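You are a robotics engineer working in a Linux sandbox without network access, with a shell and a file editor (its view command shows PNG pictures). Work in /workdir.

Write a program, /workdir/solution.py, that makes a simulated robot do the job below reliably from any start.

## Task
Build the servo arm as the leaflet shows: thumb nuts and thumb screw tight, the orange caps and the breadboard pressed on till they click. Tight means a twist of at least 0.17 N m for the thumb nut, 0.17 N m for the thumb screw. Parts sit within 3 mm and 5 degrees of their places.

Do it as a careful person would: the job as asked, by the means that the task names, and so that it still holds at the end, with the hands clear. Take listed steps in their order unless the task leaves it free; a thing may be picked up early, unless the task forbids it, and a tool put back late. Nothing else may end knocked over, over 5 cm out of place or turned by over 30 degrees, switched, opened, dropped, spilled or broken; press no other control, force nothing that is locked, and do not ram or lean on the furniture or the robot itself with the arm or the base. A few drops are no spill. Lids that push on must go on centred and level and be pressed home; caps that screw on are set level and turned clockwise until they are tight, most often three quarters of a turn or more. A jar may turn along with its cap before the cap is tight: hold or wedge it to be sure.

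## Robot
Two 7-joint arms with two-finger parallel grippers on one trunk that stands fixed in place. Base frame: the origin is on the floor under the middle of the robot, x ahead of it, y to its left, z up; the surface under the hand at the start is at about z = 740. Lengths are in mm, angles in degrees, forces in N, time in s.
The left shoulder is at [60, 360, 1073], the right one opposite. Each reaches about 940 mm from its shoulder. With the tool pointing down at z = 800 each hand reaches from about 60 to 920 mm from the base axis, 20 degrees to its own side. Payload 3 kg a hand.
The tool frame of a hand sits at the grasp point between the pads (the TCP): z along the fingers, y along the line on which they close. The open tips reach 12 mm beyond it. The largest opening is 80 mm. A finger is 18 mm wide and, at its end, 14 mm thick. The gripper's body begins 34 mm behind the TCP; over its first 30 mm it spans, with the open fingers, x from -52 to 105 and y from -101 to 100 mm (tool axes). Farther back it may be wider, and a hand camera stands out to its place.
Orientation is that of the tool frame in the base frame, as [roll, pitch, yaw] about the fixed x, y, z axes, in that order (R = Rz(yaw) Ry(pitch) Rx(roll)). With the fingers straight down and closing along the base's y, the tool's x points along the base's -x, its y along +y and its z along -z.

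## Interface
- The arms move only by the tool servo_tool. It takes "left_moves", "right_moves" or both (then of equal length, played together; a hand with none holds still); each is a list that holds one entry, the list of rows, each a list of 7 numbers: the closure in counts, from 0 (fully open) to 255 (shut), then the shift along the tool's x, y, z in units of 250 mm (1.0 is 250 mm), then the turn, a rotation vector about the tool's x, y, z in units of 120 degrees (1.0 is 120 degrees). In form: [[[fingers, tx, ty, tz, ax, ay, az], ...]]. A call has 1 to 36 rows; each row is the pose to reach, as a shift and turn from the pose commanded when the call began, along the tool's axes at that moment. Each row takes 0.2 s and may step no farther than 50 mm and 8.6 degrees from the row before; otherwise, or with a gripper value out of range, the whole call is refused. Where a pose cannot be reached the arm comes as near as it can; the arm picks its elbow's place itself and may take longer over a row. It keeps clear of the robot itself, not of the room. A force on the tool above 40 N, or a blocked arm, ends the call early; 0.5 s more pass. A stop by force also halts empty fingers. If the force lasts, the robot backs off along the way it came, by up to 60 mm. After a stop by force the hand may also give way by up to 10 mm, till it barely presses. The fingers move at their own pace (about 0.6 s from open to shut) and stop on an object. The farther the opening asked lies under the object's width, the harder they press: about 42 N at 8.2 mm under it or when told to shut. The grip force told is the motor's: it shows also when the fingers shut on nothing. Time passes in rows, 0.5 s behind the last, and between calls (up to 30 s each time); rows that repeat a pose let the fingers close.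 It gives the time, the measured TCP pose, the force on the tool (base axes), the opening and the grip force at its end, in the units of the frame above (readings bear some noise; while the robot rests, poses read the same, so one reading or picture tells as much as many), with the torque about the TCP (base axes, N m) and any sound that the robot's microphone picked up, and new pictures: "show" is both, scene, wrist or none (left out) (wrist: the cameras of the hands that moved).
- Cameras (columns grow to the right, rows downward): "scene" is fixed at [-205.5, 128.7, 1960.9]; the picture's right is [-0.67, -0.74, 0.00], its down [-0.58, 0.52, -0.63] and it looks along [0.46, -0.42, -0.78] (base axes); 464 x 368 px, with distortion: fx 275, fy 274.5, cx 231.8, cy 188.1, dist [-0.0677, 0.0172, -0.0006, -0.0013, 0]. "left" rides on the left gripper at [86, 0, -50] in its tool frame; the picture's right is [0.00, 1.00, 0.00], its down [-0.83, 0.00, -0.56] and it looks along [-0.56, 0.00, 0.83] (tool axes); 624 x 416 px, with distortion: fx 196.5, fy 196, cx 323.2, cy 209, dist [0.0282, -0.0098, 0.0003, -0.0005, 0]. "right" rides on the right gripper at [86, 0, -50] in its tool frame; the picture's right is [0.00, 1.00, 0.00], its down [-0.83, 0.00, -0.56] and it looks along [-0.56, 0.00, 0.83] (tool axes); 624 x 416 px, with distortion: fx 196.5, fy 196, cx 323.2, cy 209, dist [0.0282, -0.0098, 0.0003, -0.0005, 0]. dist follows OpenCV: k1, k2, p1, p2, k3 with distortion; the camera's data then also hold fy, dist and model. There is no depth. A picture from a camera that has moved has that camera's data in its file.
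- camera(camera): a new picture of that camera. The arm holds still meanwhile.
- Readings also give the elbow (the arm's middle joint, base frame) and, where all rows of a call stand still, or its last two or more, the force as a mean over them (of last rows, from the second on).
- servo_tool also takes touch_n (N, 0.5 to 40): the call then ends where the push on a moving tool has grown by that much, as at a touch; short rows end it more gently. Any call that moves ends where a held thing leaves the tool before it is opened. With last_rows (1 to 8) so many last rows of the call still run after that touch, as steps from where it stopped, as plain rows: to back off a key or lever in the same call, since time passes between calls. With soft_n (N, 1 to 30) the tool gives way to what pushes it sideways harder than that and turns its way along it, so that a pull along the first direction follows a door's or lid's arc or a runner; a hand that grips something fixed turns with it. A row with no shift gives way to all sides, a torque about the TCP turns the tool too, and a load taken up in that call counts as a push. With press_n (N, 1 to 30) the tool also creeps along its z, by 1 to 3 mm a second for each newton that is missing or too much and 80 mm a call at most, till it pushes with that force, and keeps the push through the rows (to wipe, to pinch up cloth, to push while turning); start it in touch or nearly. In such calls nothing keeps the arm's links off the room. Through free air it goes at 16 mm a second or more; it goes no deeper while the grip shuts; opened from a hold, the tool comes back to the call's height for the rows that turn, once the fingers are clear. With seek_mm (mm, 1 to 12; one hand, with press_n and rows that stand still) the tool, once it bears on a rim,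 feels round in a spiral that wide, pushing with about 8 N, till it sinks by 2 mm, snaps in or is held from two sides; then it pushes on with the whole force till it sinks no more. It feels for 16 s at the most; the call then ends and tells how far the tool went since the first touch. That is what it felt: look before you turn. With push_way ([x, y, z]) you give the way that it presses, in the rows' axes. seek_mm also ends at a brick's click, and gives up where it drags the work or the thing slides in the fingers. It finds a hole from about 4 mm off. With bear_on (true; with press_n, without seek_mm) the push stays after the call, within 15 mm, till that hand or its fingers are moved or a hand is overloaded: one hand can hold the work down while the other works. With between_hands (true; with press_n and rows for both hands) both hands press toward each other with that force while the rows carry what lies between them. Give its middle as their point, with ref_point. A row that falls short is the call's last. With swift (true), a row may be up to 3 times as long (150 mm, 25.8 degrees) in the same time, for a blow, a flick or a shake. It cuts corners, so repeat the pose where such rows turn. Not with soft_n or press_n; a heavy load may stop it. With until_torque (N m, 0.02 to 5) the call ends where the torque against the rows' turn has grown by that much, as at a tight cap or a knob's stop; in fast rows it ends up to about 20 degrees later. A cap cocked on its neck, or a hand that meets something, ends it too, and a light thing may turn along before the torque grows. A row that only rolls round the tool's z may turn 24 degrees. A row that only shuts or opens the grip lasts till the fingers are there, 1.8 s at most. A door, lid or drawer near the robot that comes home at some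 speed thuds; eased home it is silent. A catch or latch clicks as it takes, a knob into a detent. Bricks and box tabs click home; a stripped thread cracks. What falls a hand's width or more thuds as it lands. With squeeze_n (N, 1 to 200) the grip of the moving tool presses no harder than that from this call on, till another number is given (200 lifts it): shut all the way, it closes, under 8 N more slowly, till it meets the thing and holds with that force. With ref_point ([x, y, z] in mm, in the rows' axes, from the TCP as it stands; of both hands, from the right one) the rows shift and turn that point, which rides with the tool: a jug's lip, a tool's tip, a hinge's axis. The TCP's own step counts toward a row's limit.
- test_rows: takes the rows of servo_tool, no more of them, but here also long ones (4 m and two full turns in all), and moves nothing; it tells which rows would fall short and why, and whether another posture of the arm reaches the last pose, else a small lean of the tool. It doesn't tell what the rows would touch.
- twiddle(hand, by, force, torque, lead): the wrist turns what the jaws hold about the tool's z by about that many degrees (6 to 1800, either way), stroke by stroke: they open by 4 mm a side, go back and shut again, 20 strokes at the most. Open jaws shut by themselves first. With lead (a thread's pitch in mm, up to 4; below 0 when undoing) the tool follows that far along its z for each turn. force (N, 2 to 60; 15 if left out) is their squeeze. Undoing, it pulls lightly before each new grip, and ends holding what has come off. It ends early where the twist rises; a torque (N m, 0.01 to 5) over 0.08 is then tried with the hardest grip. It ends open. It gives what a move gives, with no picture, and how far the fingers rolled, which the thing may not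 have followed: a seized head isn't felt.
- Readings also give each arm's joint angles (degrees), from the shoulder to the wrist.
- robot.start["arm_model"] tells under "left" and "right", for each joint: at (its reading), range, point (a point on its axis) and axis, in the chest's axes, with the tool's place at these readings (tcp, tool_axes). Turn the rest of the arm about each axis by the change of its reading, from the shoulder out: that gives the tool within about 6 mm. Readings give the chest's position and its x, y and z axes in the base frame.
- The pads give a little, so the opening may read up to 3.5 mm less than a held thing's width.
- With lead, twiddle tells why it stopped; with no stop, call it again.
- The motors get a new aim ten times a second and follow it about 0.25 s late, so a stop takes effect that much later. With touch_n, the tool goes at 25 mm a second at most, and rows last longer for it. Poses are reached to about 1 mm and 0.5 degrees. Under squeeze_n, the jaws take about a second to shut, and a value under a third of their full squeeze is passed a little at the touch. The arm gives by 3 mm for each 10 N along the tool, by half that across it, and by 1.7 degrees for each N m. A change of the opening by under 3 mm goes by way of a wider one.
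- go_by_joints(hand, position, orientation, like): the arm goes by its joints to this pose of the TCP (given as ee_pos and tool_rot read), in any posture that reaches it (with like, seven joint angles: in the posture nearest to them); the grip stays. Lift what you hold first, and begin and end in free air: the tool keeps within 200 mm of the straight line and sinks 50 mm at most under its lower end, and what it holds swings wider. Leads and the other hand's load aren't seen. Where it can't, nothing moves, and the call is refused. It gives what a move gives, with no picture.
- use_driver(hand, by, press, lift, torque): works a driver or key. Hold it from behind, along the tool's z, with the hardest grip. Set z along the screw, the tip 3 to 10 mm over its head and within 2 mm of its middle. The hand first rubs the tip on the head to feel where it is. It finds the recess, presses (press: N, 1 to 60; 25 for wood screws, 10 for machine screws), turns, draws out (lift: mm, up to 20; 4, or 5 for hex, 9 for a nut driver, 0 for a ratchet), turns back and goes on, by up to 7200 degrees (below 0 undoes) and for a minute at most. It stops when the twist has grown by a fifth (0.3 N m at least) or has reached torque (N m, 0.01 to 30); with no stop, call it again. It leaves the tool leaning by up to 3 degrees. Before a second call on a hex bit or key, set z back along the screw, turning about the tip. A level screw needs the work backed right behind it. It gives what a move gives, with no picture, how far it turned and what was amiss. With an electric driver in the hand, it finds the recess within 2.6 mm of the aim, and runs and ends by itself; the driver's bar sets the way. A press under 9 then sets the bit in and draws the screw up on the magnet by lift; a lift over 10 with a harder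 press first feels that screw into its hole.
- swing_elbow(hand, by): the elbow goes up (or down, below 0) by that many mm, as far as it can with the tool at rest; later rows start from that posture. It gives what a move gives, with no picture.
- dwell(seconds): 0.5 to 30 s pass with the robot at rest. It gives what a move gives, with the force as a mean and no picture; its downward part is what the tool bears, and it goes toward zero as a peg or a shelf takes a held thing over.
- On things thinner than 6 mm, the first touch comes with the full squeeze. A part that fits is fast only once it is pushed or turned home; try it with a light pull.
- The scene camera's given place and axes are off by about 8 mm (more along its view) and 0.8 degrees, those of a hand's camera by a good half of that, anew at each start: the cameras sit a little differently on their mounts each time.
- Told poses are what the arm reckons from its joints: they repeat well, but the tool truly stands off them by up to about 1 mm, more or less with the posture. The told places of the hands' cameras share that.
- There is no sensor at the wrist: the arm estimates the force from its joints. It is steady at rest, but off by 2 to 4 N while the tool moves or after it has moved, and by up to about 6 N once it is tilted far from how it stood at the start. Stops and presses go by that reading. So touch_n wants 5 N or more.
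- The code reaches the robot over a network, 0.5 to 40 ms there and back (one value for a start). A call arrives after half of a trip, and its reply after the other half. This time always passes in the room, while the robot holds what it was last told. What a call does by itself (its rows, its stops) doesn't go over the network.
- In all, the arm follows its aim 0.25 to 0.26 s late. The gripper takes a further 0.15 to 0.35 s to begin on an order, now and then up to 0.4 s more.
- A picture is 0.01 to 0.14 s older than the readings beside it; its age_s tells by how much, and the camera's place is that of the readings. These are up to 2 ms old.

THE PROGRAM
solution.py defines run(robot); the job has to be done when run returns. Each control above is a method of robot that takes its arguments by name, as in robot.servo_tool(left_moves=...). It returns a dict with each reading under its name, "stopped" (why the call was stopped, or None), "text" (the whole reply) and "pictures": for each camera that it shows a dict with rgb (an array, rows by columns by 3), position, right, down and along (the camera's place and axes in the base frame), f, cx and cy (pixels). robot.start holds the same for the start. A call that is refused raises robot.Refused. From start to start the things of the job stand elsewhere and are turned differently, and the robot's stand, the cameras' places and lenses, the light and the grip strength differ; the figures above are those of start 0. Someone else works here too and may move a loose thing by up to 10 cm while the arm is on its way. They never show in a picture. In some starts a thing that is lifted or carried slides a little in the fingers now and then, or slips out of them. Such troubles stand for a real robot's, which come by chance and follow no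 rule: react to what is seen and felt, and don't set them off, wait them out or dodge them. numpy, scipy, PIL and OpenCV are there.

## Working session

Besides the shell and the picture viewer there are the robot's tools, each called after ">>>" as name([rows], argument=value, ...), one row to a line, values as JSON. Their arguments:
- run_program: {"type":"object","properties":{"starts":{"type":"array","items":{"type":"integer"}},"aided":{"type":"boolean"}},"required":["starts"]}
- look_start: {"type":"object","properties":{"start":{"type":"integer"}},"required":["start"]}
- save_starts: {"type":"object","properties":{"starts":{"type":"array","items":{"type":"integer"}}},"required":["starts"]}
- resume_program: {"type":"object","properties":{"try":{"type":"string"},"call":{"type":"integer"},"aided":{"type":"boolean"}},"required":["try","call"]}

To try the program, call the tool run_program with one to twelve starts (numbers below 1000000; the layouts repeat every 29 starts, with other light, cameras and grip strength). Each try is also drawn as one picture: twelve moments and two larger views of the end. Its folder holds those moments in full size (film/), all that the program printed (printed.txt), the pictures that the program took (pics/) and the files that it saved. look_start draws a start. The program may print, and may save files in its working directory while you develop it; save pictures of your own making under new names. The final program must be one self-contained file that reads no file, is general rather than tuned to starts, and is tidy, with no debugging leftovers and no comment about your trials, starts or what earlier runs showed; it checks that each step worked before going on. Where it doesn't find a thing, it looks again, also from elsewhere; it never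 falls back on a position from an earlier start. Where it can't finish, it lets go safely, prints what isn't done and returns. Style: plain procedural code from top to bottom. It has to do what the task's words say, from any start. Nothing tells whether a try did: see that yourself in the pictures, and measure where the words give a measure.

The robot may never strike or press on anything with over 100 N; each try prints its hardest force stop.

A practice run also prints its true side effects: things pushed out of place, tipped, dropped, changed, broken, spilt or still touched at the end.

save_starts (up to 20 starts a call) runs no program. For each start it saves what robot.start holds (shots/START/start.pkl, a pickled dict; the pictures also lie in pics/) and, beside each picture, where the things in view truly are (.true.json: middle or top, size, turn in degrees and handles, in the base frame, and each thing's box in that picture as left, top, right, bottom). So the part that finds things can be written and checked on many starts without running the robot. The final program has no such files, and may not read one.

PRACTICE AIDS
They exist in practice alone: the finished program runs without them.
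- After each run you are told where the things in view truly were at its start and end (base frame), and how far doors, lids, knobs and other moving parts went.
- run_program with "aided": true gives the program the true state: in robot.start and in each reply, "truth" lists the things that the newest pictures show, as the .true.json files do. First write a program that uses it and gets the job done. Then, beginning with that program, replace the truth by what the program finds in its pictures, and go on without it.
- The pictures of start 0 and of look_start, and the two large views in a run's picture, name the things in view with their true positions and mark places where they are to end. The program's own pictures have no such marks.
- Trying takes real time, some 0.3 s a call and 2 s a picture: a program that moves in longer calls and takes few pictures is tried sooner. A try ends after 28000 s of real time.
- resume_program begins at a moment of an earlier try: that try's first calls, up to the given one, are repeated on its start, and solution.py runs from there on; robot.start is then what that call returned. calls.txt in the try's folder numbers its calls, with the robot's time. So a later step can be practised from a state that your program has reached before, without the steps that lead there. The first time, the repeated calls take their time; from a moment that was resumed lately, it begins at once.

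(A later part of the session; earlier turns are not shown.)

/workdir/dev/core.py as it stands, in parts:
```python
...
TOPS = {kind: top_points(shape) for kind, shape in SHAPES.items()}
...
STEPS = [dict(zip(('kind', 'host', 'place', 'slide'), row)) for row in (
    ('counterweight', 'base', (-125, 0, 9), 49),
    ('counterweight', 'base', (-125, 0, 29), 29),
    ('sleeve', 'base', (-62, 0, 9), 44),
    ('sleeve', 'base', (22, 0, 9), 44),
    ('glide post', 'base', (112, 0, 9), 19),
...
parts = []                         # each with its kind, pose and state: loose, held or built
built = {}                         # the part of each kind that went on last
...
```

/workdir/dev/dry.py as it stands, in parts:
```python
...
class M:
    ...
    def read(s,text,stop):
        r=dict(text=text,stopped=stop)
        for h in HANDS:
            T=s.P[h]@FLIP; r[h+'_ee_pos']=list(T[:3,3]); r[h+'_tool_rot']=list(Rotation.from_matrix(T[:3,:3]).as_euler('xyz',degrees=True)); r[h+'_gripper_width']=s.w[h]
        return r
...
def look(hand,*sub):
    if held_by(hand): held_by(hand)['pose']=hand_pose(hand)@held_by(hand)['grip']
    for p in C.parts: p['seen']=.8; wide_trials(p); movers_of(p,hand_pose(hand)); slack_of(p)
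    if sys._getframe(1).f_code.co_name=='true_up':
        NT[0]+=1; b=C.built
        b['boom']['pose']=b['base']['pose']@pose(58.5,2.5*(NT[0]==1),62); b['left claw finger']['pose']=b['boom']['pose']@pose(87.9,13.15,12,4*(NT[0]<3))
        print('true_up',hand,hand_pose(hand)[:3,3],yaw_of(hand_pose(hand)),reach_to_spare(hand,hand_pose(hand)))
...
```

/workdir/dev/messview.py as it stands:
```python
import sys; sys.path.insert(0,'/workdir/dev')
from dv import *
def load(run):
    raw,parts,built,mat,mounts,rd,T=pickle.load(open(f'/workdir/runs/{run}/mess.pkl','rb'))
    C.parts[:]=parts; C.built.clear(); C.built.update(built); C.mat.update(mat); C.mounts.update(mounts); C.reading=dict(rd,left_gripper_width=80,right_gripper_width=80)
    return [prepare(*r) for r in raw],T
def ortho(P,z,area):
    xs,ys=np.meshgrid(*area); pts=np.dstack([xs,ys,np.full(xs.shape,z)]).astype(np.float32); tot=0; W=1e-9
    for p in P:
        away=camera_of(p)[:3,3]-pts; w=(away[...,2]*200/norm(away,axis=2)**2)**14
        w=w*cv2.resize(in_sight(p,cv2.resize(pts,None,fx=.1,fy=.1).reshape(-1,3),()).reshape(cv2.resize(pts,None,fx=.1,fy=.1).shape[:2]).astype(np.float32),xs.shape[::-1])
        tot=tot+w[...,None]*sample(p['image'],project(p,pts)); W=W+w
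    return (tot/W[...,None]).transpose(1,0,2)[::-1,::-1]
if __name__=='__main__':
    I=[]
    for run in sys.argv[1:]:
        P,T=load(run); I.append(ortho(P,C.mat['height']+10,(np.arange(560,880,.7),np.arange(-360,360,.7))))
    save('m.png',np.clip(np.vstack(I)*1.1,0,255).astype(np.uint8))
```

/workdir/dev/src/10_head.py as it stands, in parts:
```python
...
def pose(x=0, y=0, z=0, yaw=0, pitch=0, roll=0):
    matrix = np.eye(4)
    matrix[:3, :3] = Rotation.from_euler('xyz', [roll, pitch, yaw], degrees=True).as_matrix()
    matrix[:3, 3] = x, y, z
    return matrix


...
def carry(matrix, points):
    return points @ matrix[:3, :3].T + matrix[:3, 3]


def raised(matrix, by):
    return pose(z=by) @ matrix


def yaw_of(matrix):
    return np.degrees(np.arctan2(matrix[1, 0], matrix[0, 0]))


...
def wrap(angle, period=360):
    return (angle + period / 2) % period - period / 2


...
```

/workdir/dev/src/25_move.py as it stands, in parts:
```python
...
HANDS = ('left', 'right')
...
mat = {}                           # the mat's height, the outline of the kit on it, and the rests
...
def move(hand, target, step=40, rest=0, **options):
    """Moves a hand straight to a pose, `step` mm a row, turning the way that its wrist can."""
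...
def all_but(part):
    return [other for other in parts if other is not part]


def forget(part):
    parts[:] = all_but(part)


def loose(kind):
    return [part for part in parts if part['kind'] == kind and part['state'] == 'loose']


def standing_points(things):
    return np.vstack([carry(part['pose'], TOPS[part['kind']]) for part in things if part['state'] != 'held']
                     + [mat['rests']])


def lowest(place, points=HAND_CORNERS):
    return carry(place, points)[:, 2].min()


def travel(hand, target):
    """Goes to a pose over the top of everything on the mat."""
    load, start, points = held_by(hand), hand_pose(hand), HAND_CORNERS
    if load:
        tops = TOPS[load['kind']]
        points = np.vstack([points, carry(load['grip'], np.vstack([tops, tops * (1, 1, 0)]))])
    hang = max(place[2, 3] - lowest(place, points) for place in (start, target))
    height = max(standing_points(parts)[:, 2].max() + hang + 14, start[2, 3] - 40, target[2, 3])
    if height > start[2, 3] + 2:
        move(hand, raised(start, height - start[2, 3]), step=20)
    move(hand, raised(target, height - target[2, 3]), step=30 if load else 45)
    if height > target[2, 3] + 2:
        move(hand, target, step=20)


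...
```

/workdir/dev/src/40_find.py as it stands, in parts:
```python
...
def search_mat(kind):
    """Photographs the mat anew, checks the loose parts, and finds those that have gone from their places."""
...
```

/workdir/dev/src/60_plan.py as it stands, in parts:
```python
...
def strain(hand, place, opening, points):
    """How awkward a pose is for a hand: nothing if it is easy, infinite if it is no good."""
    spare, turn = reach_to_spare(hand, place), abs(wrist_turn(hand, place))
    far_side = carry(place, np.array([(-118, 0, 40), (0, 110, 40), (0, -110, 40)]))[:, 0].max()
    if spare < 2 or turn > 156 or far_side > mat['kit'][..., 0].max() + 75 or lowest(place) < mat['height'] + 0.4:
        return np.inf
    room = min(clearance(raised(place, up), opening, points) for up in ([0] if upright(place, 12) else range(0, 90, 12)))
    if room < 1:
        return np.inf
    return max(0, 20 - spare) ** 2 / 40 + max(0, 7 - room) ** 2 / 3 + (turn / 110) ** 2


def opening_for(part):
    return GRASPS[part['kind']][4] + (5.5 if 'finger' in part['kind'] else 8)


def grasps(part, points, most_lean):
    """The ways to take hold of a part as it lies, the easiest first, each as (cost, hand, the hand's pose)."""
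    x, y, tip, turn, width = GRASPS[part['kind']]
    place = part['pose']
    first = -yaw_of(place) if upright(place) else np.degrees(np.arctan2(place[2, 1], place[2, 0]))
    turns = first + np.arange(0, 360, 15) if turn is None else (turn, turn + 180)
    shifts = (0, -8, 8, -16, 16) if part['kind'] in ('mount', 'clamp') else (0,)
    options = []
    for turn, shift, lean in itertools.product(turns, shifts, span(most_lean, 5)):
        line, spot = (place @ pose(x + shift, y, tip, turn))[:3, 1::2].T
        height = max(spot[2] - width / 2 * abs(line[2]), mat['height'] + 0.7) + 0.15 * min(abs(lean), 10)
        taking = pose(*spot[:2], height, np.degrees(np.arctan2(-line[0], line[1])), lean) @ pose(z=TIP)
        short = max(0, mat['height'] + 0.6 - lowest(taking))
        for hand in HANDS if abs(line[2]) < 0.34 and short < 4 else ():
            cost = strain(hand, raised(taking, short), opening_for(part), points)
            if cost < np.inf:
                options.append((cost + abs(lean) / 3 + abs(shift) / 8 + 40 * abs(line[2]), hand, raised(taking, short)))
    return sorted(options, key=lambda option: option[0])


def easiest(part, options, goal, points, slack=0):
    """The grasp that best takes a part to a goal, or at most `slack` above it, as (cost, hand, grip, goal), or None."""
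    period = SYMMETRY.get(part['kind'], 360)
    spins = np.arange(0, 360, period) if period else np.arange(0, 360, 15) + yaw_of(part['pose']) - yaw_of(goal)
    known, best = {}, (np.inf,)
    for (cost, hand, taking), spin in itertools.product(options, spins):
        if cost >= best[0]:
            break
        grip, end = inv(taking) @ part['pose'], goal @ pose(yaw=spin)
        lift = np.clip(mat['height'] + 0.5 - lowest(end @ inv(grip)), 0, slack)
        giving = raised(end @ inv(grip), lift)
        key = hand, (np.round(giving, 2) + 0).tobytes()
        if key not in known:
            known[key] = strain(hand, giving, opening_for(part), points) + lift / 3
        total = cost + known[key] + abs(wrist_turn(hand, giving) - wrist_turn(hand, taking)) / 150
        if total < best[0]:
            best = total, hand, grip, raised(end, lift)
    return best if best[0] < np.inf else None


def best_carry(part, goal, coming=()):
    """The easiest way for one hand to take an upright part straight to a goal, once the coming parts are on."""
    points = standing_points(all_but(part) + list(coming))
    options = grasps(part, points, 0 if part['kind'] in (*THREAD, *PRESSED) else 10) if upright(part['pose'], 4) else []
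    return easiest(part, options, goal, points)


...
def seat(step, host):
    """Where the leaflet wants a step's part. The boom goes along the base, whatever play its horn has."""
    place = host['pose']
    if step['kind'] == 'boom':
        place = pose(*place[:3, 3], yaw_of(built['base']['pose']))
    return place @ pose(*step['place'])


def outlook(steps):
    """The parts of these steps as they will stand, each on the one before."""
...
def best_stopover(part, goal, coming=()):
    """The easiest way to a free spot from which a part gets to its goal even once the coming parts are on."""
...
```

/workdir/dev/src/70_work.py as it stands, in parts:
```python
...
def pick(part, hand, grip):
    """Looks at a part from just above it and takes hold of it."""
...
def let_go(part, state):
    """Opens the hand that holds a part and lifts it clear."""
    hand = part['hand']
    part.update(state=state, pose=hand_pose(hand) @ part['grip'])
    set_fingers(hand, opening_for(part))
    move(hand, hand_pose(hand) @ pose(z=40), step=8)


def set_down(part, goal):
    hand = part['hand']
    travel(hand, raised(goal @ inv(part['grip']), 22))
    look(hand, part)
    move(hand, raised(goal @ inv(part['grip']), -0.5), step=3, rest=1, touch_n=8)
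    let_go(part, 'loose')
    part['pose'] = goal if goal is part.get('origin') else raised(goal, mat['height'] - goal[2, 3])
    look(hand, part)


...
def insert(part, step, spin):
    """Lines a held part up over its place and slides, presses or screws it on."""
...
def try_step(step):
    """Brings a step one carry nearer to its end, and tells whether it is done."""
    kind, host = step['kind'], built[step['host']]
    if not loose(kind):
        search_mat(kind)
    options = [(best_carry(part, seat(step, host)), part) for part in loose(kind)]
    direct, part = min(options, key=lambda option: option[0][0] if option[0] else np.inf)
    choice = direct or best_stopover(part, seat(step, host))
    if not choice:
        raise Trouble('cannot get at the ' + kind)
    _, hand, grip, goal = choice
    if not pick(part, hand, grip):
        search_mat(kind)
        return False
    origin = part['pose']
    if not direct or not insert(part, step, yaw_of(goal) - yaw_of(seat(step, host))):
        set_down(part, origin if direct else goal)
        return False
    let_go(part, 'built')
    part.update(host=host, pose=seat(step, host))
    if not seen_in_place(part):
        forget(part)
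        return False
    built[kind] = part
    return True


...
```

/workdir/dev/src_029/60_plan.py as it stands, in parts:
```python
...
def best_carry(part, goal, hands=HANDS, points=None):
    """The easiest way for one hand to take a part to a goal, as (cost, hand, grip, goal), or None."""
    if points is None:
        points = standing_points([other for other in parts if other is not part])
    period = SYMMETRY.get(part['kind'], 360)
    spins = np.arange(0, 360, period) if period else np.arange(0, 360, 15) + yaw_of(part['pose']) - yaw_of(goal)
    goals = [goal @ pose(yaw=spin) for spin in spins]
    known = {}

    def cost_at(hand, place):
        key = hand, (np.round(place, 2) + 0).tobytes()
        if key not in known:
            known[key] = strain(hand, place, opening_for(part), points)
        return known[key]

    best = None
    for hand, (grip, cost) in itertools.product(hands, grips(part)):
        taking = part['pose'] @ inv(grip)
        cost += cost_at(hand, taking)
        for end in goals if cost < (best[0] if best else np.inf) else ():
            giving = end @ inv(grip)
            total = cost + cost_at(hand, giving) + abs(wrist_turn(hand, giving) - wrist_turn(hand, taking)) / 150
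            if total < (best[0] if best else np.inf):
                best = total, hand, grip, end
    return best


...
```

```bash
cd /workdir; cat dev/hs.py dev/go.sh dev/mk.sh dev/plantest.py dev/dry.py dev/mess.py; nproc; free -g | head -2
```

```text
"""dev harness: logging, overlays, checkpoints"""
import sys,os,time,glob; sys.path.insert(0,'/workdir/dev')
from dv import *
LAST=[0]; LOG=None; NCALL=[0]; NLOOK=[0]; TRUTH={}; VERB=[1]
def log(*a):
    print(*a,file=LOG,flush=True)
def f1(v): return '['+' '.join(f'{x:.1f}' for x in v)+']'
def f2(v): return '['+' '.join(f'{x:.2f}' for x in v)+']'
class Wrap:
    def __init__(s,r): s.r=r; s.start=r.start; s.Refused=r.Refused
    def __getattr__(s,n):
        f=getattr(s.r,n)
        def g(**k):
            NCALL[0]+=1; r=f(**k); LAST[0]=r
            for t in r.get('truth') or []: TRUTH.setdefault(t['name'],[]).append(t)
            extra=[l for l in r['text'].split('\n') if not l.startswith(('time','left_','right_','chest','truth')) and 'joints allow a turn' not in l]
            if extra and n!='camera': log('    !',NCALL[0],n,' | '.join(extra).replace('the force on the tool changed by as much as was asked; the commanded pose now lies on the row\'s line, as far along as the tool got','TOUCH')[:500])
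            return r
        return g
_servo=C.servo
def servo(hand,places,**o):
    t0=time.time(); ld=held_by(hand)
    try: ok=_servo(hand,places,**o)
    except C.Dropped: log('  DROPPED',ld['kind'],NCALL[0],'hand at',f1(hand_pose(hand)[:3,3]),'rows',len(places),'to',f1(places[-1][:3,3]),'t',C.reading['time']); raise
    r=C.reading; e=hand_pose(hand)[:3,3]-places[-1][:3,3]; a=as_vector(inv(places[-1])@hand_pose(hand))[3:]
    if 'show' not in o: log(f"  {NCALL[0]} {sys._getframe(2).f_code.co_name[:9]:9s} {hand[0]} n{len(places)} {f1(places[-1][:3,3])} y{yaw_of(places[-1]):.0f} e{f1(e)} {norm(a):.1f} F{f1(r[hand+'_ft_force'])} Tz{r[hand+'_torque'][2]:.2f} w{r[hand+'_gripper_width']}/{r[hand+'_finger_force']} t{r['time']:.0f} {time.time()-t0:.1f}s",o or '')
    return ok
C.servo=servo
_look=C.look
def look(hand,*sub,**k):
    b=C.built['base']; old={id(p):(p['grip'].copy() if p['state']=='held' else p['pose'].copy()) for p in C.parts}; mh=C.mat['height']
    pre=pickle.dumps((C.parts,C.built,C.mat,C.mounts,[[id(q) for q in C.parts].index(id(p)) for p in sub])); t0=time.time()
    pic=_look(hand,*sub,**k); NLOOK[0]+=1; o=[]
    for p in C.parts:
        if p.get('seen') is None: continue
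        if p['state']=='held': o.append(f"HELD {p['kind']} {p['seen']:.2f} d{f1(as_vector(p['grip'])[:3]-as_vector(old[id(p)])[:3])} r{f1(as_vector(p['grip']@inv(old[id(p)]))[3:])}")
        elif any(p is q for q in sub): o.append(f"SUB {p['kind']} {p['seen']:.2f} d{f1(as_vector(inv(old[id(p)])@p['pose'])[[0,1,5]])}")
        elif p['state']=='built': o.append(f"{p['kind'][:5]}:{p['seen']*100:.0f}")
        elif p['seen']<.4: o.append(f"?{p['kind'][:5]}:{p['seen']*100:.0f}")
    o+=truth_err([p for p in C.parts if p['state']=='held' or any(p is q for q in sub)])
    log(f"  LOOK {NCALL[0]} dz{C.mat['height']-mh:.2f} mat{C.mat['height']:.1f}",'; '.join(o),f'{time.time()-t0:.1f}s')
    os.makedirs('ov',exist_ok=True); pickle.dump((pre,LAST[0]['pictures'][hand],{k:v for k,v in C.reading.items() if k!='pictures'},hand,C.parts,pic['place']),open(f'ov/{NCALL[0]}.pkl','wb'))
    return pic
C.look=look
NAMES={'base':'arm base','mount':'servo mount','clamp':'servo clamp','cap':' cap','sleeve':'sleeve','horn':'horn','boom':'boom','cover':'cover'}
def truth_of(p,T=None):
    T=T if T is not None else (LAST[0].get('truth') or [])
    P=np.vstack([np.c_[q['outline'],np.full(len(q['outline']),z)] for q in SHAPES[p['kind']] for z in (q['low'],q['high'])]); c=carry(p['pose'],(P.min(0)+P.max(0))/2)
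    c_=[t for t in T if NAMES.get(p['kind'],p['kind']) in t['name'] and 'centre' in t]
    if not c_: return None
    t=min(c_,key=lambda t:norm(c-t['centre'])); per=SYMMETRY.get(p['kind'],360)
    return t,c-t['centre'],(wrap(yaw_of(p['pose'])-t.get('yaw',0),min(per,180)) if per else 0)
def truth_err(ps):
    o=[]
    for p in ps:
        r=truth_of(p)
        if r: o.append(f"T-{p['kind'][:5]}{f1(r[1])}{r[2]:.0f}"+(f" tilt{r[0]['tilt']}" if r[0].get('tilt') else ''))
    return o
def key(r): return f"{r['time']:.0f}_{r['left_ee_pos'][0]:.0f}_{r['right_ee_pos'][0]:.0f}"
def ckpt(tag,**extra):
    d=os.path.basename(os.getcwd())
    pickle.dump((tag,NCALL[0],C.parts,C.built,C.mat,(C.mounts,),C.closure,extra),open(f'/workdir/dev/ckpt/{d}_{NCALL[0]}.pkl','wb'))
    log(f'=== {tag} call {NCALL[0]} t {C.reading["time"]:.0f} real {time.time()-T0[0]:.0f}')
T0=[0]
def begin(robot,resume=None):
    global LOG
    LOG=open('log.txt','w'); C.machine=Wrap(robot); C.reading=robot.start; T0[0]=time.time()
    if resume:
        tag,NCALL[0],p,b,m,mo,cl,extra=pickle.load(open(f'/workdir/dev/ckpt/{resume[0]}_{resume[1]}.pkl','rb'))
        C.parts[:]=p; C.built.update(b); C.mat.update(m); C.mounts.update(mo[0]); C.closure.update(cl); return extra
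def rel():
    b=C.built['base']['pose']; log('  REL base',f1(b[:3,3]),f'{yaw_of(b):.1f}','; '.join(f"{p['kind'][:6]} {f1(as_vector(inv(b)@p['pose'])[[0,1,2,5]])}" for p in C.parts if p['state']=='built' and p['kind']!='base'))
def grab(k):
    step=STEPS[k]; host=C.built[step['host']]
    options = [(best_carry(part, seat(step, host)), part) for part in parts if part['kind'] == step['kind'] and part['state'] == 'loose']
    (_,hand,grip,goal),part=min(options,key=lambda o:o[0][0] if o[0] else np.inf); spin = yaw_of(goal) - yaw_of(seat(step, host))
    assert C.pick(part,hand,grip)
    def aim(h): return raised(seat(step, host) @ pose(0,0, 0, spin) @ inv(part['grip']), h)
    slide=step['slide']; C.travel(hand,aim(slide+30)); C.look(hand,C.built['base'],part); C.move(hand,aim(slide+8),step=8); C.look(hand,C.built['base'],part); C.settle(hand,aim(slide+2))
    return part,hand,aim,slide
def st(tag,hand,aim):
    r=C.reading; log(tag,NCALL[0],f2(as_vector(inv(aim(0))@hand_pose(hand))),'F',r[hand+'_ft_force'],'T',r[hand+'_torque'],'w',r[hand+'_gripper_width'],r[hand+'_finger_force'],'t',r['time'],f'real {time.time()-T0[0]:.0f}')

def alltruth():
    log('  TRUTH',' | '.join(f"{t['name'][-12:]} {t.get('centre')} y{t.get('yaw',0):.0f} t{t.get('tilt')}" for t in (v[-1] for v in TRUTH.values())))
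_search=C.search_mat
def search_mat(kind):
    log('  SEARCH',kind,NCALL[0],'missing',missing_kinds()); ckpt('presearch',k=K[0]); old={id(p):p['pose'].copy() for p in C.parts}
    try: _search(kind)
    finally:
        log('  FOUND',[(p['kind'],f1(p['pose'][:3,3]),round(yaw_of(p['pose'])),truth_err([p])) for p in C.parts if id(p) not in old],'missing',missing_kinds()); alltruth()
C.search_mat=search_mat
K=[0]
def steps(k0,k1,skip=()):
    import traceback
    try:
        if k0<-1: C.survey(); ckpt('survey',k=-1); log('  SURVEY',' '.join(truth_err(C.parts)))
        if k0<0: C.bring_base_near(); ckpt('base',k=0)
        for k in range(max(k0,0),k1):
            if k in skip: continue
            K[0]=k; C.carry_out(STEPS[k]); ckpt(STEPS[k]['kind'],k=k+1); rel()
        if k1==20: C.true_up(); rel()
        for h in HANDS: C.park(h)
        alltruth()
        log('DONE')
    except Exception: log('FAILED',traceback.format_exc()); print(traceback.format_exc())
#!/bin/bash
# go.sh [RUN CALL [KEND]] : write a dev stub
bash /workdir/dev/mk.sh
if [ -z "$1" ]; then B="begin(robot); steps(-2,20)"; else B="steps(begin(robot,('$1',$2))['k'],${3:-20})"; fi
cat > /workdir/solution.py <<EOT
import sys
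sys.path.insert(0,'/workdir/dev')
from hs import *
def run(robot):
    $B
EOT
#!/bin/bash
cat /workdir/dev/src/[0-9]*.py > /workdir/dev/core.py
import sys,time; sys.path.insert(0,'/workdir/dev')
from dv import *
import glob,copy
def show(tag,part,ch):
    if not ch: return f'{part["kind"]} NONE!!!'
    c,h,g,goal=ch; pts=standing_points([o for o in C.parts if o is not part]); o=[]
    if not V: return f"{tag}:{c:.0f}{h[0]}"
    for pl in (part['pose']@inv(g),goal@inv(g)): o.append(f"({pl[0,3]:.0f},{pl[1,3]:.0f}) yaw {yaw_of(pl):.0f} spare {reach_to_spare(h,pl):.0f} room {clearance(pl,opening_for(part),pts):.1f}")
    return f"\n{tag} {part['kind']:18s}{c:5.1f} {h:5s} lean {np.degrees(np.arcsin(-inv(g)[2,0])):.0f} x {inv(g)[0,3]:.0f} "+' -> '.join(o)
V='-v' in sys.argv
for seed in [int(a) for a in sys.argv[1:] if a!='-v']:
    rng=np.random.default_rng(seed); F=sorted(glob.glob('/tmp/sv*.pkl'))
    p,b,m,mo=pickle.load(open(F[seed%len(F)],'rb')); C.parts[:]=p; C.built.clear(); C.built.update(b); C.mat.update(m); base=b['base']
    d=pose(rng.uniform(788,796)-base['pose'][0,3],rng.uniform(-33,-2)-base['pose'][1,3])
    for q in p: q['pose']=d@q['pose']
    C.mat['rests']=carry(d,m['rests']); C.mat['kit']=m['kit']+d[:2,3].astype(np.float32)
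    x,y,z=carry(inv(base['pose']),standing_points([q for q in p if q is not base])).T
    room=(-y-52)[(abs(x)<170)&(y<0)].min(); by=min(base['pose'][0,3]-766,room-3,30); t0=time.time(); O=[f"{seed} {base['pose'][:2,3].round()}"]
    goal=base['pose']@pose(np.clip(base['pose'][1, 3] + 20, -12, 12),-by); O+=[show(f'room {room:.1f}',base,best_carry(base,goal))]; base['pose']=goal@pose(rng.uniform(-1,1),rng.uniform(-1,1),0,rng.uniform(-1.5,1.5))
    for k,step in enumerate(STEPS):
        if step['kind']=='boom':
            for n in range(k+1,len(STEPS)):
                com=outlook(STEPS[k:n+1])
                for part in loose(STEPS[n]['kind']):
                    ch=best_carry(part,com[-1]['pose'],points=standing_points([o for o in p if o is not part]+com[:-1]))
                    if not ch or ch[0]>12:
                        ch=best_stopover(part,com[-1]['pose'],com[:-1]); O+=[show('aside '+part['kind'],part,ch)]
                        if ch: part['pose']=ch[3]
        for tr in range(2):
            g=seat(step,C.built[step['host']])
            ch,part=min(((best_carry(q,g),q) for q in loose(step['kind'])),key=lambda o:o[0][0] if o[0] else np.inf)
            if ch: break
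            ch=best_stopover(part,g); O+=[show('relay',part,ch)]
            if ch: part['pose']=ch[3]
        O+=[show(step['kind'][:5],part,ch)]
        if step['kind'] in THREAD and ch: O+=[f"sw{best_stroke(ch[1],part,g)[1]}"]
        part.update(pose=g,state='built'); C.built[part['kind']]=part
    print(*O,f'{time.time()-t0:.0f}s',flush=True)
"""dry run with an ideal robot: only catches code errors"""
import sys; sys.path.insert(0,'/workdir/dev')
from dv import *
rng=np.random.default_rng(int(sys.argv[1]) if sys.argv[1:] else 0)
class M:
    class Refused(Exception): pass
    def __init__(s): s.P={'left':pose(660,217,1000),'right':pose(540,-214,1000)}; s.w={'left':80,'right':80}; s.n=0; s.start=s.read('',None)
    def read(s,text,stop):
        r=dict(text=text,stopped=stop)
        for h in HANDS:
            T=s.P[h]@FLIP; r[h+'_ee_pos']=list(T[:3,3]); r[h+'_tool_rot']=list(Rotation.from_matrix(T[:3,:3]).as_euler('xyz',degrees=True)); r[h+'_gripper_width']=s.w[h]
        return r
    def servo_tool(s,**k):
        s.n+=1; h='left' if 'left_moves' in k else 'right'; rows=np.array(k[h+'_moves'][0]); assert 1<=len(rows)<=36
        v=np.vstack([np.zeros(6),rows[:,1:]*np.repeat([250,120],3)])
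        for a,b in zip(v,v[1:]):
            d=as_vector(inv(nudge(a))@nudge(b)); assert norm(d[:3])<=50 and (norm(d[3:])<=8.6 or (norm(d[3:5])<1e-3 and abs(d[5])<=24.01)),(d,sys._getframe(3).f_code.co_name)
        f=[sys._getframe(i).f_code.co_name for i in range(1,5)]; stop=None
        if 'until_torque' in k and rng.random()<.7: stop='the torque grew'
        if not ('thread_catches' in f and 'move' in f) and not stop: s.P[h]=s.P[h]@FLIP@nudge(v[-1])@FLIP
        s.w[h]=80*(1-rows[-1,0]/255)
        if rows[-1,0]==255: s.w[h]=GRASPS[(held_by(h) or CUR[0])['kind']][4]-.5
        return s.read('heard: snap' if k.get('touch_n') else '',stop)
CUR=[None]; _pick=C.pick
def pick(part,*a): CUR[0]=part; return _pick(part,*a)
C.pick=pick
NT=[0]
def look(hand,*sub):
    if held_by(hand): held_by(hand)['pose']=hand_pose(hand)@held_by(hand)['grip']
    for p in C.parts: p['seen']=.8; wide_trials(p); movers_of(p,hand_pose(hand)); slack_of(p)
    if sys._getframe(1).f_code.co_name=='true_up':
        NT[0]+=1; b=C.built
        b['boom']['pose']=b['base']['pose']@pose(58.5,2.5*(NT[0]==1),62); b['left claw finger']['pose']=b['boom']['pose']@pose(87.9,13.15,12,4*(NT[0]<3))
        print('true_up',hand,hand_pose(hand)[:3,3],yaw_of(hand_pose(hand)),reach_to_spare(hand,hand_pose(hand)))
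C.look=look
def survey():
    p,b,m,mo=pickle.load(open('/tmp/sv0.pkl','rb')); C.parts[:]=p; C.built.update(b); C.mat.update(m)
C.survey=survey
m=M(); C.run(m); print(m.n,'calls')
"""drop parts in awkward ways and photograph them"""
from hs import *
import hs
def fall(kind,where,lean=0,height=40,n=0,turn=0):
    part=loose(kind)[n]; ch=best_carry(part,part['pose'])
    if not ch or not C.pick(part,*ch[1:3]): log('NOPICK',kind); return
    hand=ch[1]; xy=where(part); yaw=yaw_of(hand_pose(hand))
    H=pose(0,0,0,yaw+turn,lean); P=H@part['grip']
    H[:3,3]=np.r_[xy,C.mat['height']+height]-P[:3,3]
    try:
        C.travel(hand,raised(H,25)); C.move(hand,H,step=10,rest=1)
    except C.Dropped: pass
    part.update(state='loose',pose=pose(*xy,C.mat['height']+9,yaw_of(P))); part['fell']=True
    C.set_fingers(hand,min(80,opening_for(part)+12)); C.move(hand,raised(hand_pose(hand),40),step=15)
    log('FELL',kind,f1(xy),NCALL[0])
def mess(robot):
    begin(robot); C.survey(); C.bring_base_near()
    rng=np.random.default_rng(int(abs(robot.start['pictures']['left']['rgb'].astype(int).sum())%100000))
    B=C.built['base']['pose']; r=lambda a:rng.uniform(-a,a)
    on=lambda x,y:(lambda p:carry(B,np.array([x+r(4),y+r(3),0]))[:2])
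    by=lambda x,y:(lambda p:p['pose'][:2,3]+(x+r(3),y+r(3)))
    def free(p):
        pts=standing_points(C.parts); s=[q for q in free_spots(dict(p,kind='counterweight'),pts) if q[1,3]*p['pose'][1,3]>0 and q[0,3]<800]
        return s[rng.integers(min(len(s),6))][:2,3] if s else p['pose'][:2,3]+(-45,0)
    fall('thumb screw',by(-28,0),0,60)
    fall('glide post',by(5,0),30,14)
    fall('sleeve',on(-90,-52),0,50)
    fall('sleeve',by(-35,0),42,18,n=-1 if not loose('sleeve')[-1].get('fell') else 0)
    fall('clamp',by(0,-30),0,40,turn=r(15))
    fall('cover',by(16,14),0,50,turn=r(20))
    fall('counterweight',on(-160,20),0,30)
    fall('cap',on(70,-25),0,60)
    fall('thumb nut',on(-25,-53),0,60)
    fall('horn',on(100,-55),0,50)
    fall('claw servo',by(0,0),30,25)
    fall('right claw finger',on(150,0),0,45)
    fall('breadboard',by(10,45),0,70)
    ckpt('mess',k=0)
    pics=[]; raw=[]
    _tp=C.take_picture
    def tp(h):
        p=_tp(h); raw.append((LAST[0]['pictures'][h],h,p['place'])); return p
    C.take_picture=tp
    for rise,turn in ((0,0),(25,25),(-10,-25)): C.photograph_mat(rise,turn)
    pickle.dump((raw,C.parts,C.built,C.mat,C.mounts,{k:v for k,v in C.reading.items() if k!='pictures'},[t for v in TRUTH.values() for t in v[-12:]]),open('mess.pkl','wb'))
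    ckpt('photographed',k=0)
    for h in HANDS: C.park(h)
2
               total        used        free      shared  buff/cache   available
Mem:               3           0           3           0           0           3
```

```bash
cd /workdir; grep -E "SEARCH|DROPPED" runs/0[12]*/log.txt | cut -c1-170 | tail -50; cat dev/messfind.py dev/sm.py
```

```text
runs/023_start2/log.txt:  SEARCH mount 209 missing ['mount']
runs/024_start0/log.txt:  SEARCH thumb screw 357 missing []
runs/025_start3/log.txt:  SEARCH counterweight 49 missing []
runs/025_start5/log.txt:  SEARCH counterweight 43 missing []
runs/025_start6/log.txt:  SEARCH thumb nut 379 missing ['thumb nut']
runs/025_start6/log.txt:  SEARCH thumb nut 451 missing ['thumb nut']
runs/025_start8/log.txt:  SEARCH clamp 218 missing ['clamp']
runs/026_start11/log.txt:  DROPPED glide post 138 hand at [765.5 265.4 865.5] rows 4 to [765.7 266.2 865.4] t 222.2
runs/026_start11/log.txt:  SEARCH glide post 138 missing ['glide post']
runs/026_start11/log.txt:  DROPPED thumb nut 350 hand at [729.0 9.4 851.1] rows 8 to [768.6 -42.0 849.4] t 556.2
runs/026_start11/log.txt:  SEARCH thumb nut 350 missing ['thumb nut']
runs/026_start13/log.txt:  DROPPED cap 752 hand at [619.6 -301.6 888.8] rows 7 to [620.6 -300.7 888.7] t 1192.2
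runs/026_start13/log.txt:  SEARCH cap 752 missing ['cap']
runs/026_start14/log.txt:  SEARCH counterweight 63 missing []
runs/026_start9/log.txt:  DROPPED sleeve 118 hand at [685.8 249.0 855.9] rows 5 to [687.7 249.3 855.4] t 188.7
runs/026_start9/log.txt:  SEARCH sleeve 118 missing ['sleeve']
runs/026_start9/log.txt:  DROPPED clamp 262 hand at [689.9 -79.6 847.7] rows 4 to [689.8 -80.0 848.3] t 399.0
runs/026_start9/log.txt:  SEARCH clamp 262 missing ['clamp']
runs/026_start9/log.txt:  DROPPED thumb nut 390 hand at [621.7 145.1 848.8] rows 5 to [621.9 146.3 848.7] t 611.7
runs/026_start9/log.txt:  SEARCH thumb nut 390 missing ['thumb nut']
runs/026_start9/log.txt:  DROPPED breadboard 814 hand at [624.3 261.2 876.2] rows 6 to [624.8 261.2 875.9] t 1259.6
runs/026_start9/log.txt:  SEARCH breadboard 814 missing ['breadboard']
runs/029_start15/log.txt:  DROPPED thumb screw 479 hand at [774.7 -14.9 864.0] rows 2 to [773.7 -15.9 858.8] t 773.9
runs/029_start15/log.txt:  SEARCH thumb screw 479 missing ['thumb screw']
runs/029_start23/log.txt:  DROPPED boom 403 hand at [670.8 -41.7 854.3] rows 6 to [768.6 -62.5 855.2] t 667.0
runs/029_start23/log.txt:  SEARCH boom 403 missing ['boom']
runs/029_start23/log.txt:  DROPPED cap 632 hand at [779.1 -133.5 888.9] rows 8 to [780.1 -132.8 890.0] t 1013.9
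runs/029_start23/log.txt:  SEARCH cap 632 missing ['cap']
import sys,time; sys.path.insert(0,'/workdir/dev')
from messview import *
def cen(kind,place):
    P=np.vstack([np.c_[q['outline'],np.full(len(q['outline']),z)] for q in SHAPES[kind] for z in (q['low'],q['high'])]); return carry(place,(P.min(0)+P.max(0))/2)
def desc(kind,m,p): return f"{m:.2f}@{cen(kind,p).round().astype(int).tolist()}y{yaw_of(p):.0f}t{np.degrees(np.arccos(min(1,p[2,2]))):.0f}"
if __name__=='__main__':
    run=sys.argv[1]; P,T=load(run); P=P[:int(sys.argv[2])]
    fell=[p for p in C.parts if p.get('fell')]
    for p in fell: forget(p)
    area=(np.arange(520,940,1.5),np.arange(-420,420,1.5)); fields={}
    for p in fell:
        if sys.argv[3:] and not any(a in p['kind'] for a in sys.argv[3:]): continue
        t=time.time(); R=find_fallen(p['kind'],P,area,fields); R.sort(key=lambda r:-r[0]); U=[]
        for m,q in R:
            if all(norm(cen(p['kind'],q)-cen(p['kind'],u))>3 or (q[:3,2]@u[:3,2])<.97 for _,u in U): U.append((m,q))
        print(p['kind'],p['pose'][:2,3].round(),*[desc(p['kind'],*u) for u in U[:3]],f'{time.time()-t:.0f}s',flush=True)
"""sm.py RUNPREFIX : condensed summary of run logs"""
import sys,glob,re
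for f in sorted(sum((glob.glob(f'/workdir/runs/{a}*/log.txt') for a in sys.argv[1:]),[])):
    L=open(f).read().split('\n'); last=0; steps=[]; ev=[]
    for l in L:
        m=re.match(r'=== (.*) call (\d+) t (\d+) real (\d+)',l)
        if m and m[1]!='presearch': steps.append(f"{m[1].split()[-1][:4]}{int(m[2])-last}"); last=int(m[2]); tt=m[3],m[4]
        m=re.search(r'LOOK (\d+).*HELD ([a-z ]+) ([\d.]+) d\[(.*?)\] r\[(.*?)\]',l)
        if m:
            d=[float(x) for x in m[4].split()]; r=[float(x) for x in m[5].split()]
            if abs(d[2])>1.5 or max(map(abs,r))>3 or float(m[3])<.4: ev.append(f"slid@{m[1]} {m[2]} {m[3]} z{d[2]} r{max(r,key=abs)}")
        if 'DROPPED' in l or 'SEARCH' in l or 'FOUND' in l: ev.append(l.strip()[:150])
        if 'Trouble' in l and 'raise' not in l or 'Error' in l: ev.append(l.strip()[:150])
    print(f.split('/')[-2],'DONE' if 'DONE' in L else 'NOT DONE',' '.join(steps),tt if steps else '')
    for e in ev[:14]: print('    ',e)
```

```bash
cd /workdir; for r in 025_start3 025_start5 026_start14; do grep -B3 -A1 -m1 "SEARCH" runs/$r/log.txt | cut -c1-260; grep -m1 FOUND runs/$r/log.txt | cut -c1-200; echo; done
```

```text
  47 move      l n8 [767.5 214.9 896.4] y-60 e[0.6 0.7 0.4] 0.3 F[-0.6 -0.4 0.7] Tz0.00 w80.2/0.0 t94 1.9s 
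  48 move      l n4 [767.5 214.9 819.0] y-60 e[-1.6 0.0 -0.4] 0.4 F[-1.0 0.5 1.8] Tz-0.08 w80.2/0.1 t96 2.6s 
  LOOK 49 dz0.23 mat748.3 base:81; SUB counterweight 0.20 d[-1.0 1.1 0.0]; T-count[17.5 24.0 -0.2]0 1.8s
  SEARCH counterweight 49 missing []
=== presearch call 49 t 97 real 169
  FOUND [('counterweight', '[748.4 192.5 748.3]', 0, ['T-count[-0.6 0.5 -0.2]0'])] missing []

  41 move      l n8 [762.1 200.7 897.5] y-60 e[0.5 0.8 -0.1] 0.5 F[-1.2 0.1 -0.3] Tz0.10 w80.1/0.0 t89 2.4s 
  42 move      l n4 [762.1 200.7 820.3] y-60 e[0.9 -0.8 -0.6] 0.6 F[-0.9 1.5 1.4] Tz0.10 w80.1/0.1 t90 1.7s 
  LOOK 43 dz-0.06 mat749.2 base:73; SUB counterweight 0.12 d[0.1 0.6 -0.0]; T-count[27.2 -11.7 0.7]0 1.8s
  SEARCH counterweight 43 missing []
=== presearch call 43 t 91 real 156
  FOUND [('counterweight', '[734.5 213.7 749.2]', 0, ['T-count[-0.5 0.7 0.7]0'])] missing []

  61 move      l n6 [848.6 205.0 833.3] y-15 e[-0.3 0.4 -0.2] 0.4 F[-2.6 -0.6 -0.4] Tz-0.11 w79.8/0.2 t117 1.1s 
  62 move      l n1 [848.6 205.0 821.3] y-15 e[0.0 -0.1 -0.2] 0.4 F[-2.4 -0.2 -1.9] Tz0.00 w79.8/0.0 t118 0.8s 
  LOOK 63 dz0.19 mat749.8 base:82; SUB counterweight 0.10 d[-0.4 0.1 0.0]; count:76; T-count[21.2 -75.9 1.3]0 2.3s
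  SEARCH counterweight 63 missing []
=== presearch call 63 t 118 real 258
  FOUND [('counterweight', '[827.2 281.5 749.8]', 0, ['T-count[0.2 0.5 1.3]0'])] missing []
```

```bash
cd /workdir; python3 - <<'E'
import re
def sub(f,a,b,n=1):
    s=open(f).read(); assert s.count(a)>=1,(f,a); open(f,'w').write(s.replace(a,b) if n==0 else s.replace(a,b,n))
P='dev/src/60_plan.py'; W='dev/src/70_work.py'
sub('dev/src/25_move.py','''def travel(hand, target):''','''def dip(place):
    """How much too low a hand's pose is for the mat."""
    return max(0, mat['height'] + 0.6 - lowest(place))


def travel(hand, target):''')
sub(P,'''lowest(place) < mat['height'] + 0.4:''','''dip(place) > 0.2:''')
sub(P,'''        short = max(0, mat['height'] + 0.6 - lowest(taking))
        for hand in HANDS if abs(line[2]) < 0.34 and short < 4 else ():
            cost = strain(hand, raised(taking, short), opening_for(part), points)
            if cost < np.inf:
                options.append((cost + abs(lean) / 3 + abs(shift) / 8 + 40 * abs(line[2]), hand, raised(taking, short)))
''','''        taking = raised(taking, min(dip(taking), 4))
        for hand in HANDS if abs(line[2]) < 0.34 else ():
            cost = strain(hand, taking, opening_for(part), points)
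            if cost < np.inf:
                options.append((cost + abs(lean) / 3 + abs(shift) / 8 + 40 * abs(line[2]), hand, taking))
''')
sub(P,'''        lift = np.clip(mat['height'] + 0.5 - lowest(end @ inv(grip)), 0, slack)
''','''        lift = min(dip(end @ inv(grip)), slack)
''')
sub(P,"best = total, hand, grip, raised(end, lift)","best = total, hand, grip, end")
sub(W,'''    travel(hand, raised(goal @ inv(part['grip']), 22))
    look(hand, part)
    move(hand, raised(goal @ inv(part['grip']), -0.5), step=3, rest=1, touch_n=8)
    let_go(part, 'loose')
    part['pose'] = goal if goal is part.get('origin') else raised(goal, mat['height'] - goal[2, 3])
''','''    travel(hand, raised(goal @ inv(part['grip']), 22 + dip(goal @ inv(part['grip']))))
    look(hand, part)
    giving = raised(goal @ inv(part['grip']), -0.5)
    move(hand, raised(giving, dip(giving)), step=3, rest=1, touch_n=8)
    let_go(part, 'loose')
    part['pose'] = goal
''')
sub(W,'''    if not pick(part, hand, grip):
        search_mat(kind)
''','''    if not pick(part, hand, grip):
        forget(part)
        search_mat(kind)
''')
sub('dev/plantest.py',"points=standing_points([o for o in p if o is not part]+com[:-1])","com[:-1]")
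E
bash dev/mk.sh; ls /tmp/sv*.pkl | head -3; (time python3 dev/dry.py) 2>&1 | tail -12; python3 dev/plantest.py 0 1 2
```

```text
/tmp/sv0.pkl
/tmp/sv12.pkl
/tmp/sv17.pkl
true_up right [ 768.73 -168.5   885.99] 89.99833078593316 72.5427804999672
true_up right [ 771.23 -168.5   885.99] 89.99833078593319 70.13022073072943
true_up right [ 768.73 -168.5   885.99] 89.99833078593318 72.54279004659577
The servo arm is built.
486 calls

real	0m11.029s
user	0m11.066s
sys	0m0.071s
0 [793. -25.] room 24.1:2r count:1l count:4l sleev:0l sleev:4l relay:4l glide:4r mount:8l pan s:5l clamp:3r thumb:0l sw240 thumb:0r sw115 horn:2r aside claw servo:6r boom:0r thumb:1r sw240 claw :2r right:0r left :6r cover:4r cap:0r cap:0r bread:0l 10s
1 [792.  -4.] room 24.2:2r count:1l count:2l sleev:0l sleev:3l relay:6l glide:6r mount:11r pan s:5l clamp:4r thumb:0l sw240 thumb:0r sw120 horn:2r aside claw servo:8r boom:0r thumb:2r sw240 claw :2r right:0r left :6r cover:4r cap:0r cap:0r bread:0l 12s
2 [790. -24.] room 24.1:2r count:0l count:3l sleev:0l sleev:3l relay:4l glide:4r mount:9r pan s:4l clamp:3r thumb:0l sw240 thumb:0r sw120 horn:1r aside claw servo:6r boom:0r thumb:0r sw240 claw :2r right:0r left :6r cover:4r cap:0r cap:0r bread:0l 11s
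```

```bash
cd /workdir; cat > dev/droptest.py <<'E'
import sys,time; sys.path.insert(0,'/workdir/dev')
from dv import *
import glob,copy
seed=int(sys.argv[1]); N=int(sys.argv[2]); rng=np.random.default_rng(seed); F=sorted(glob.glob('/tmp/sv*.pkl'))
p,b,m,mo=pickle.load(open(F[seed%len(F)],'rb')); C.parts[:]=p; C.built.clear(); C.built.update(b); C.mat.update(m); base=b['base']
base['pose']=pose(769,-21,m['height'],-90.5)
tot=bad=0
for k,step in enumerate(STEPS):
    if step['kind']=='boom':
        q=loose('claw servo')[0]; com=outlook(STEPS[k:14]); ch=best_stopover(q,com[-1]['pose'],com[:-1]); q['pose']=ch[3]
    g=seat(step,C.built[step['host']])
    ch,part=min(((best_carry(q,g),q) for q in loose(step['kind'])),key=lambda o:o[0][0] if o[0] else np.inf)
    o=part['pose']; pts=standing_points(all_but(part)); out=[]; t0=time.time()
    for n in range(N):
        for _ in range(200):
            s=rng.uniform(.1,1); xy=o[:2,3]*(1-s)+g[:2,3]*s+rng.normal(0,10,2); yaw=yaw_of(o)+s*wrap(yaw_of(g)-yaw_of(o))+rng.normal(0,15)
            pl=pose(*xy,0,yaw); foot=carry(pl,TOPS[part['kind']])[:,:2]
            near=KDTree(foot).query(pts[:,:2])[0]<2.5
            if not near.any(): z=m['height']; break
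            z=pts[near,2].max(); top=pts[near&(pts[:,2]>z-.5),:2]
            if len(top)>3 and cv2.pointPolygonTest(cv2.convexHull(top.astype(np.float32)),tuple(xy),True)>2: break
        else: continue
        part['pose']=raised(pl,z); d=best_carry(part,g); c=d or best_stopover(part,g); tot+=1
        if not c: bad+=1; out.append(f"X({xy[0]:.0f},{xy[1]:.0f},{z-m['height']:.0f})")
        else: out.append('.' if d else f"s{np.degrees(np.arccos((part['pose']@inv(c[2]))[2,2])):.0f}")
    print(step['kind'],*out,f'{time.time()-t0:.0f}s',flush=True)
    part.update(pose=g,state='built'); C.built[part['kind']]=part
print(bad,'of',tot)
E
timeout 550 python3 dev/droptest.py 0 8
```

```text
counterweight . . . . . . . . 0s
counterweight . . . . . . . . 0s
sleeve . . . . . . . . 0s
sleeve . . . . . . . . 0s
glide post s0 . s0 s0 s0 s0 . . 47s
mount . . . . s15 . . . 1s
pan servo X(730,81,9) . . . X(723,103,9) . X(722,97,9) . 0s
clamp . . . . . . . . 0s
thumb nut X(741,70,9) . . . s20 . . . 2s
thumb nut . s10 s10 . . . X(691,63,0) . 1s
horn . . . . . . . . 0s
boom X(674,-49,8) X(668,-39,8) X(655,-42,8) X(667,-51,8) . . X(670,-69,8) X(650,-42,8) 0s
thumb screw . . s20 s20 . . . . 3s
claw servo . X(723,-130,9) s35 s45 X(703,-138,0) s30 s50 X(652,-168,0) 2s
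right claw finger . . . . . . . X(730,-158,9) 0s
left claw finger . . s25 . . s20 s20 . 1s
cover s40 . X(735,-227,0) s35 X(724,-256,0) X(728,-209,0) X(716,-255,0) X(727,-243,0) 1s
cap s40 . s40 s20 . . s40 s10 7s
cap . s40 . . . s40 . . 5s
breadboard . . . . . s25 . . 0s
20 of 160
```

```bash
cd /workdir; grep -ohE "SUB base [0-9.]+" runs/029*/log.txt | awk '{print $3}' | sort -n | awk '{a[NR]=$1} END{print NR, a[1],a[2],a[3],a[4],a[5],a[10],a[int(NR/10)],a[int(NR/2)]}'; grep -hE "LOOK.*HELD" runs/029*/log.txt | grep -v "SUB base" | cut -c1-120 | head -30;  grep -ohE "HELD [a-z ]+ [0-9.]+" runs/029*/log.txt | awk '{k=$2; if(NF>3)k=k$3; if(!(k in m)||$NF<m[k])m[k]=$NF; s[k]+=$NF;n[k]++} END{for(k in m) printf "%s %.2f/%.2f; ", k,m[k],s[k]/n[k]}'
```

```text
493 0.24 0.25 0.25 0.26 0.27 0.30 0.67 0.85
  LOOK 425 dz-0.02 mat749.3 HELD boom 0.83 d[0.0 -0.0 0.1] r[0.0 -0.0 -0.0]; T-base[-1.1 -0.0 0.2]0; T-boom[0.1 0.8 0.1]
  LOOK 418 dz0.00 mat748.2 HELD boom 0.83 d[0.0 0.0 0.7] r[0.0 -0.1 -0.1]; T-base[-0.4 0.2 -0.7]-0; T-boom[0.4 0.4 -0.4]
  LOOK 420 dz0.00 mat748.2 HELD boom 0.84 d[-0.1 0.0 0.1] r[0.1 0.0 0.0]; T-base[-0.4 0.2 -0.7]-0; T-boom[-0.3 -0.1 -0.3
  LOOK 386 dz0.05 mat749.3 HELD boom 0.91 d[-0.1 -0.0 0.3] r[0.1 -0.1 -0.1]; T-base[-0.5 0.1 -0.0]0; T-boom[-0.4 0.6 1.0
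  LOOK 434 dz0.03 mat749.0 HELD boom 0.91 d[-0.1 -0.0 0.3] r[0.0 0.1 0.0]; T-base[-0.0 0.2 -0.1]0; T-boom[-0.4 0.6 0.6]0
  LOOK 425 dz0.00 mat750.2 HELD boom 0.92 d[-0.1 0.0 -0.1] r[-0.0 0.1 -0.1]; T-base[1.4 1.2 0.7]0; T-boom[0.8 0.4 0.9]0;
  LOOK 407 dz0.01 mat749.0 HELD boom 0.90 d[-0.2 -0.1 0.3] r[-0.1 -0.0 -0.0]; T-base[-0.7 -0.6 -0.3]0; T-boom[-0.5 0.4 0
counterweight 0.56/0.66; cap 0.21/0.47; boom 0.82/0.86; thumbscrew 0.43/0.53; glidepost 0.73/0.78; leftclaw 0.60/0.76; breadboard 0.69/0.75; thumbnut 0.63/0.78; panservo 0.38/0.57; rightclaw 0.57/0.75; clawservo 0.41/0.55; horn 0.49/0.58; clamp 0.67/0.80; cover 0.77/0.84; mount 0.68/0.82; sleeve 0.69/0.78; 
```

```bash
cd /workdir; grep -E "SUB base 0\.[0-5]" runs/029*/log.txt | sed -E 's/runs\/029_//; s/\/log.txt//; s/dz[^ ]* mat[^ ]*//; s/; T-.*//' | grep -oE "^start[0-9]+: +LOOK [0-9]+|SUB base [0-9.]+|HELD [a-z ]+" | tr '\n' ' ' | sed 's/start/\nstart/g' | awk '{$2="";print}' | head -50 | paste - - -
```

```text
 	start11:  597 SUB base 0.59	start11:  609 SUB base 0.58 HELD cap
start13:  656 SUB base 0.30	start13:  668 SUB base 0.27	start13:  683 SUB base 0.32
start13:  698 SUB base 0.29	start13:  709 SUB base 0.24	start14:  612 SUB base 0.33
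start14:  627 SUB base 0.37	start14:  642 SUB base 0.39	start14:  657 SUB base 0.44
start14:  669 SUB base 0.42	start15:  466 SUB base 0.33 HELD thumb screw	start19:  665 SUB base 0.25
start19:  680 SUB base 0.26	start19:  693 SUB base 0.28	start19:  708 SUB base 0.33
start19:  723 SUB base 0.31	start20:  638 SUB base 0.40	start20:  651 SUB base 0.34
start20:  662 SUB base 0.30	start20:  673 SUB base 0.32	start20:  688 SUB base 0.25
start21:  672 SUB base 0.40	start21:  687 SUB base 0.41	start21:  702 SUB base 0.40
start21:  714 SUB base 0.40	start21:  729 SUB base 0.29	
```

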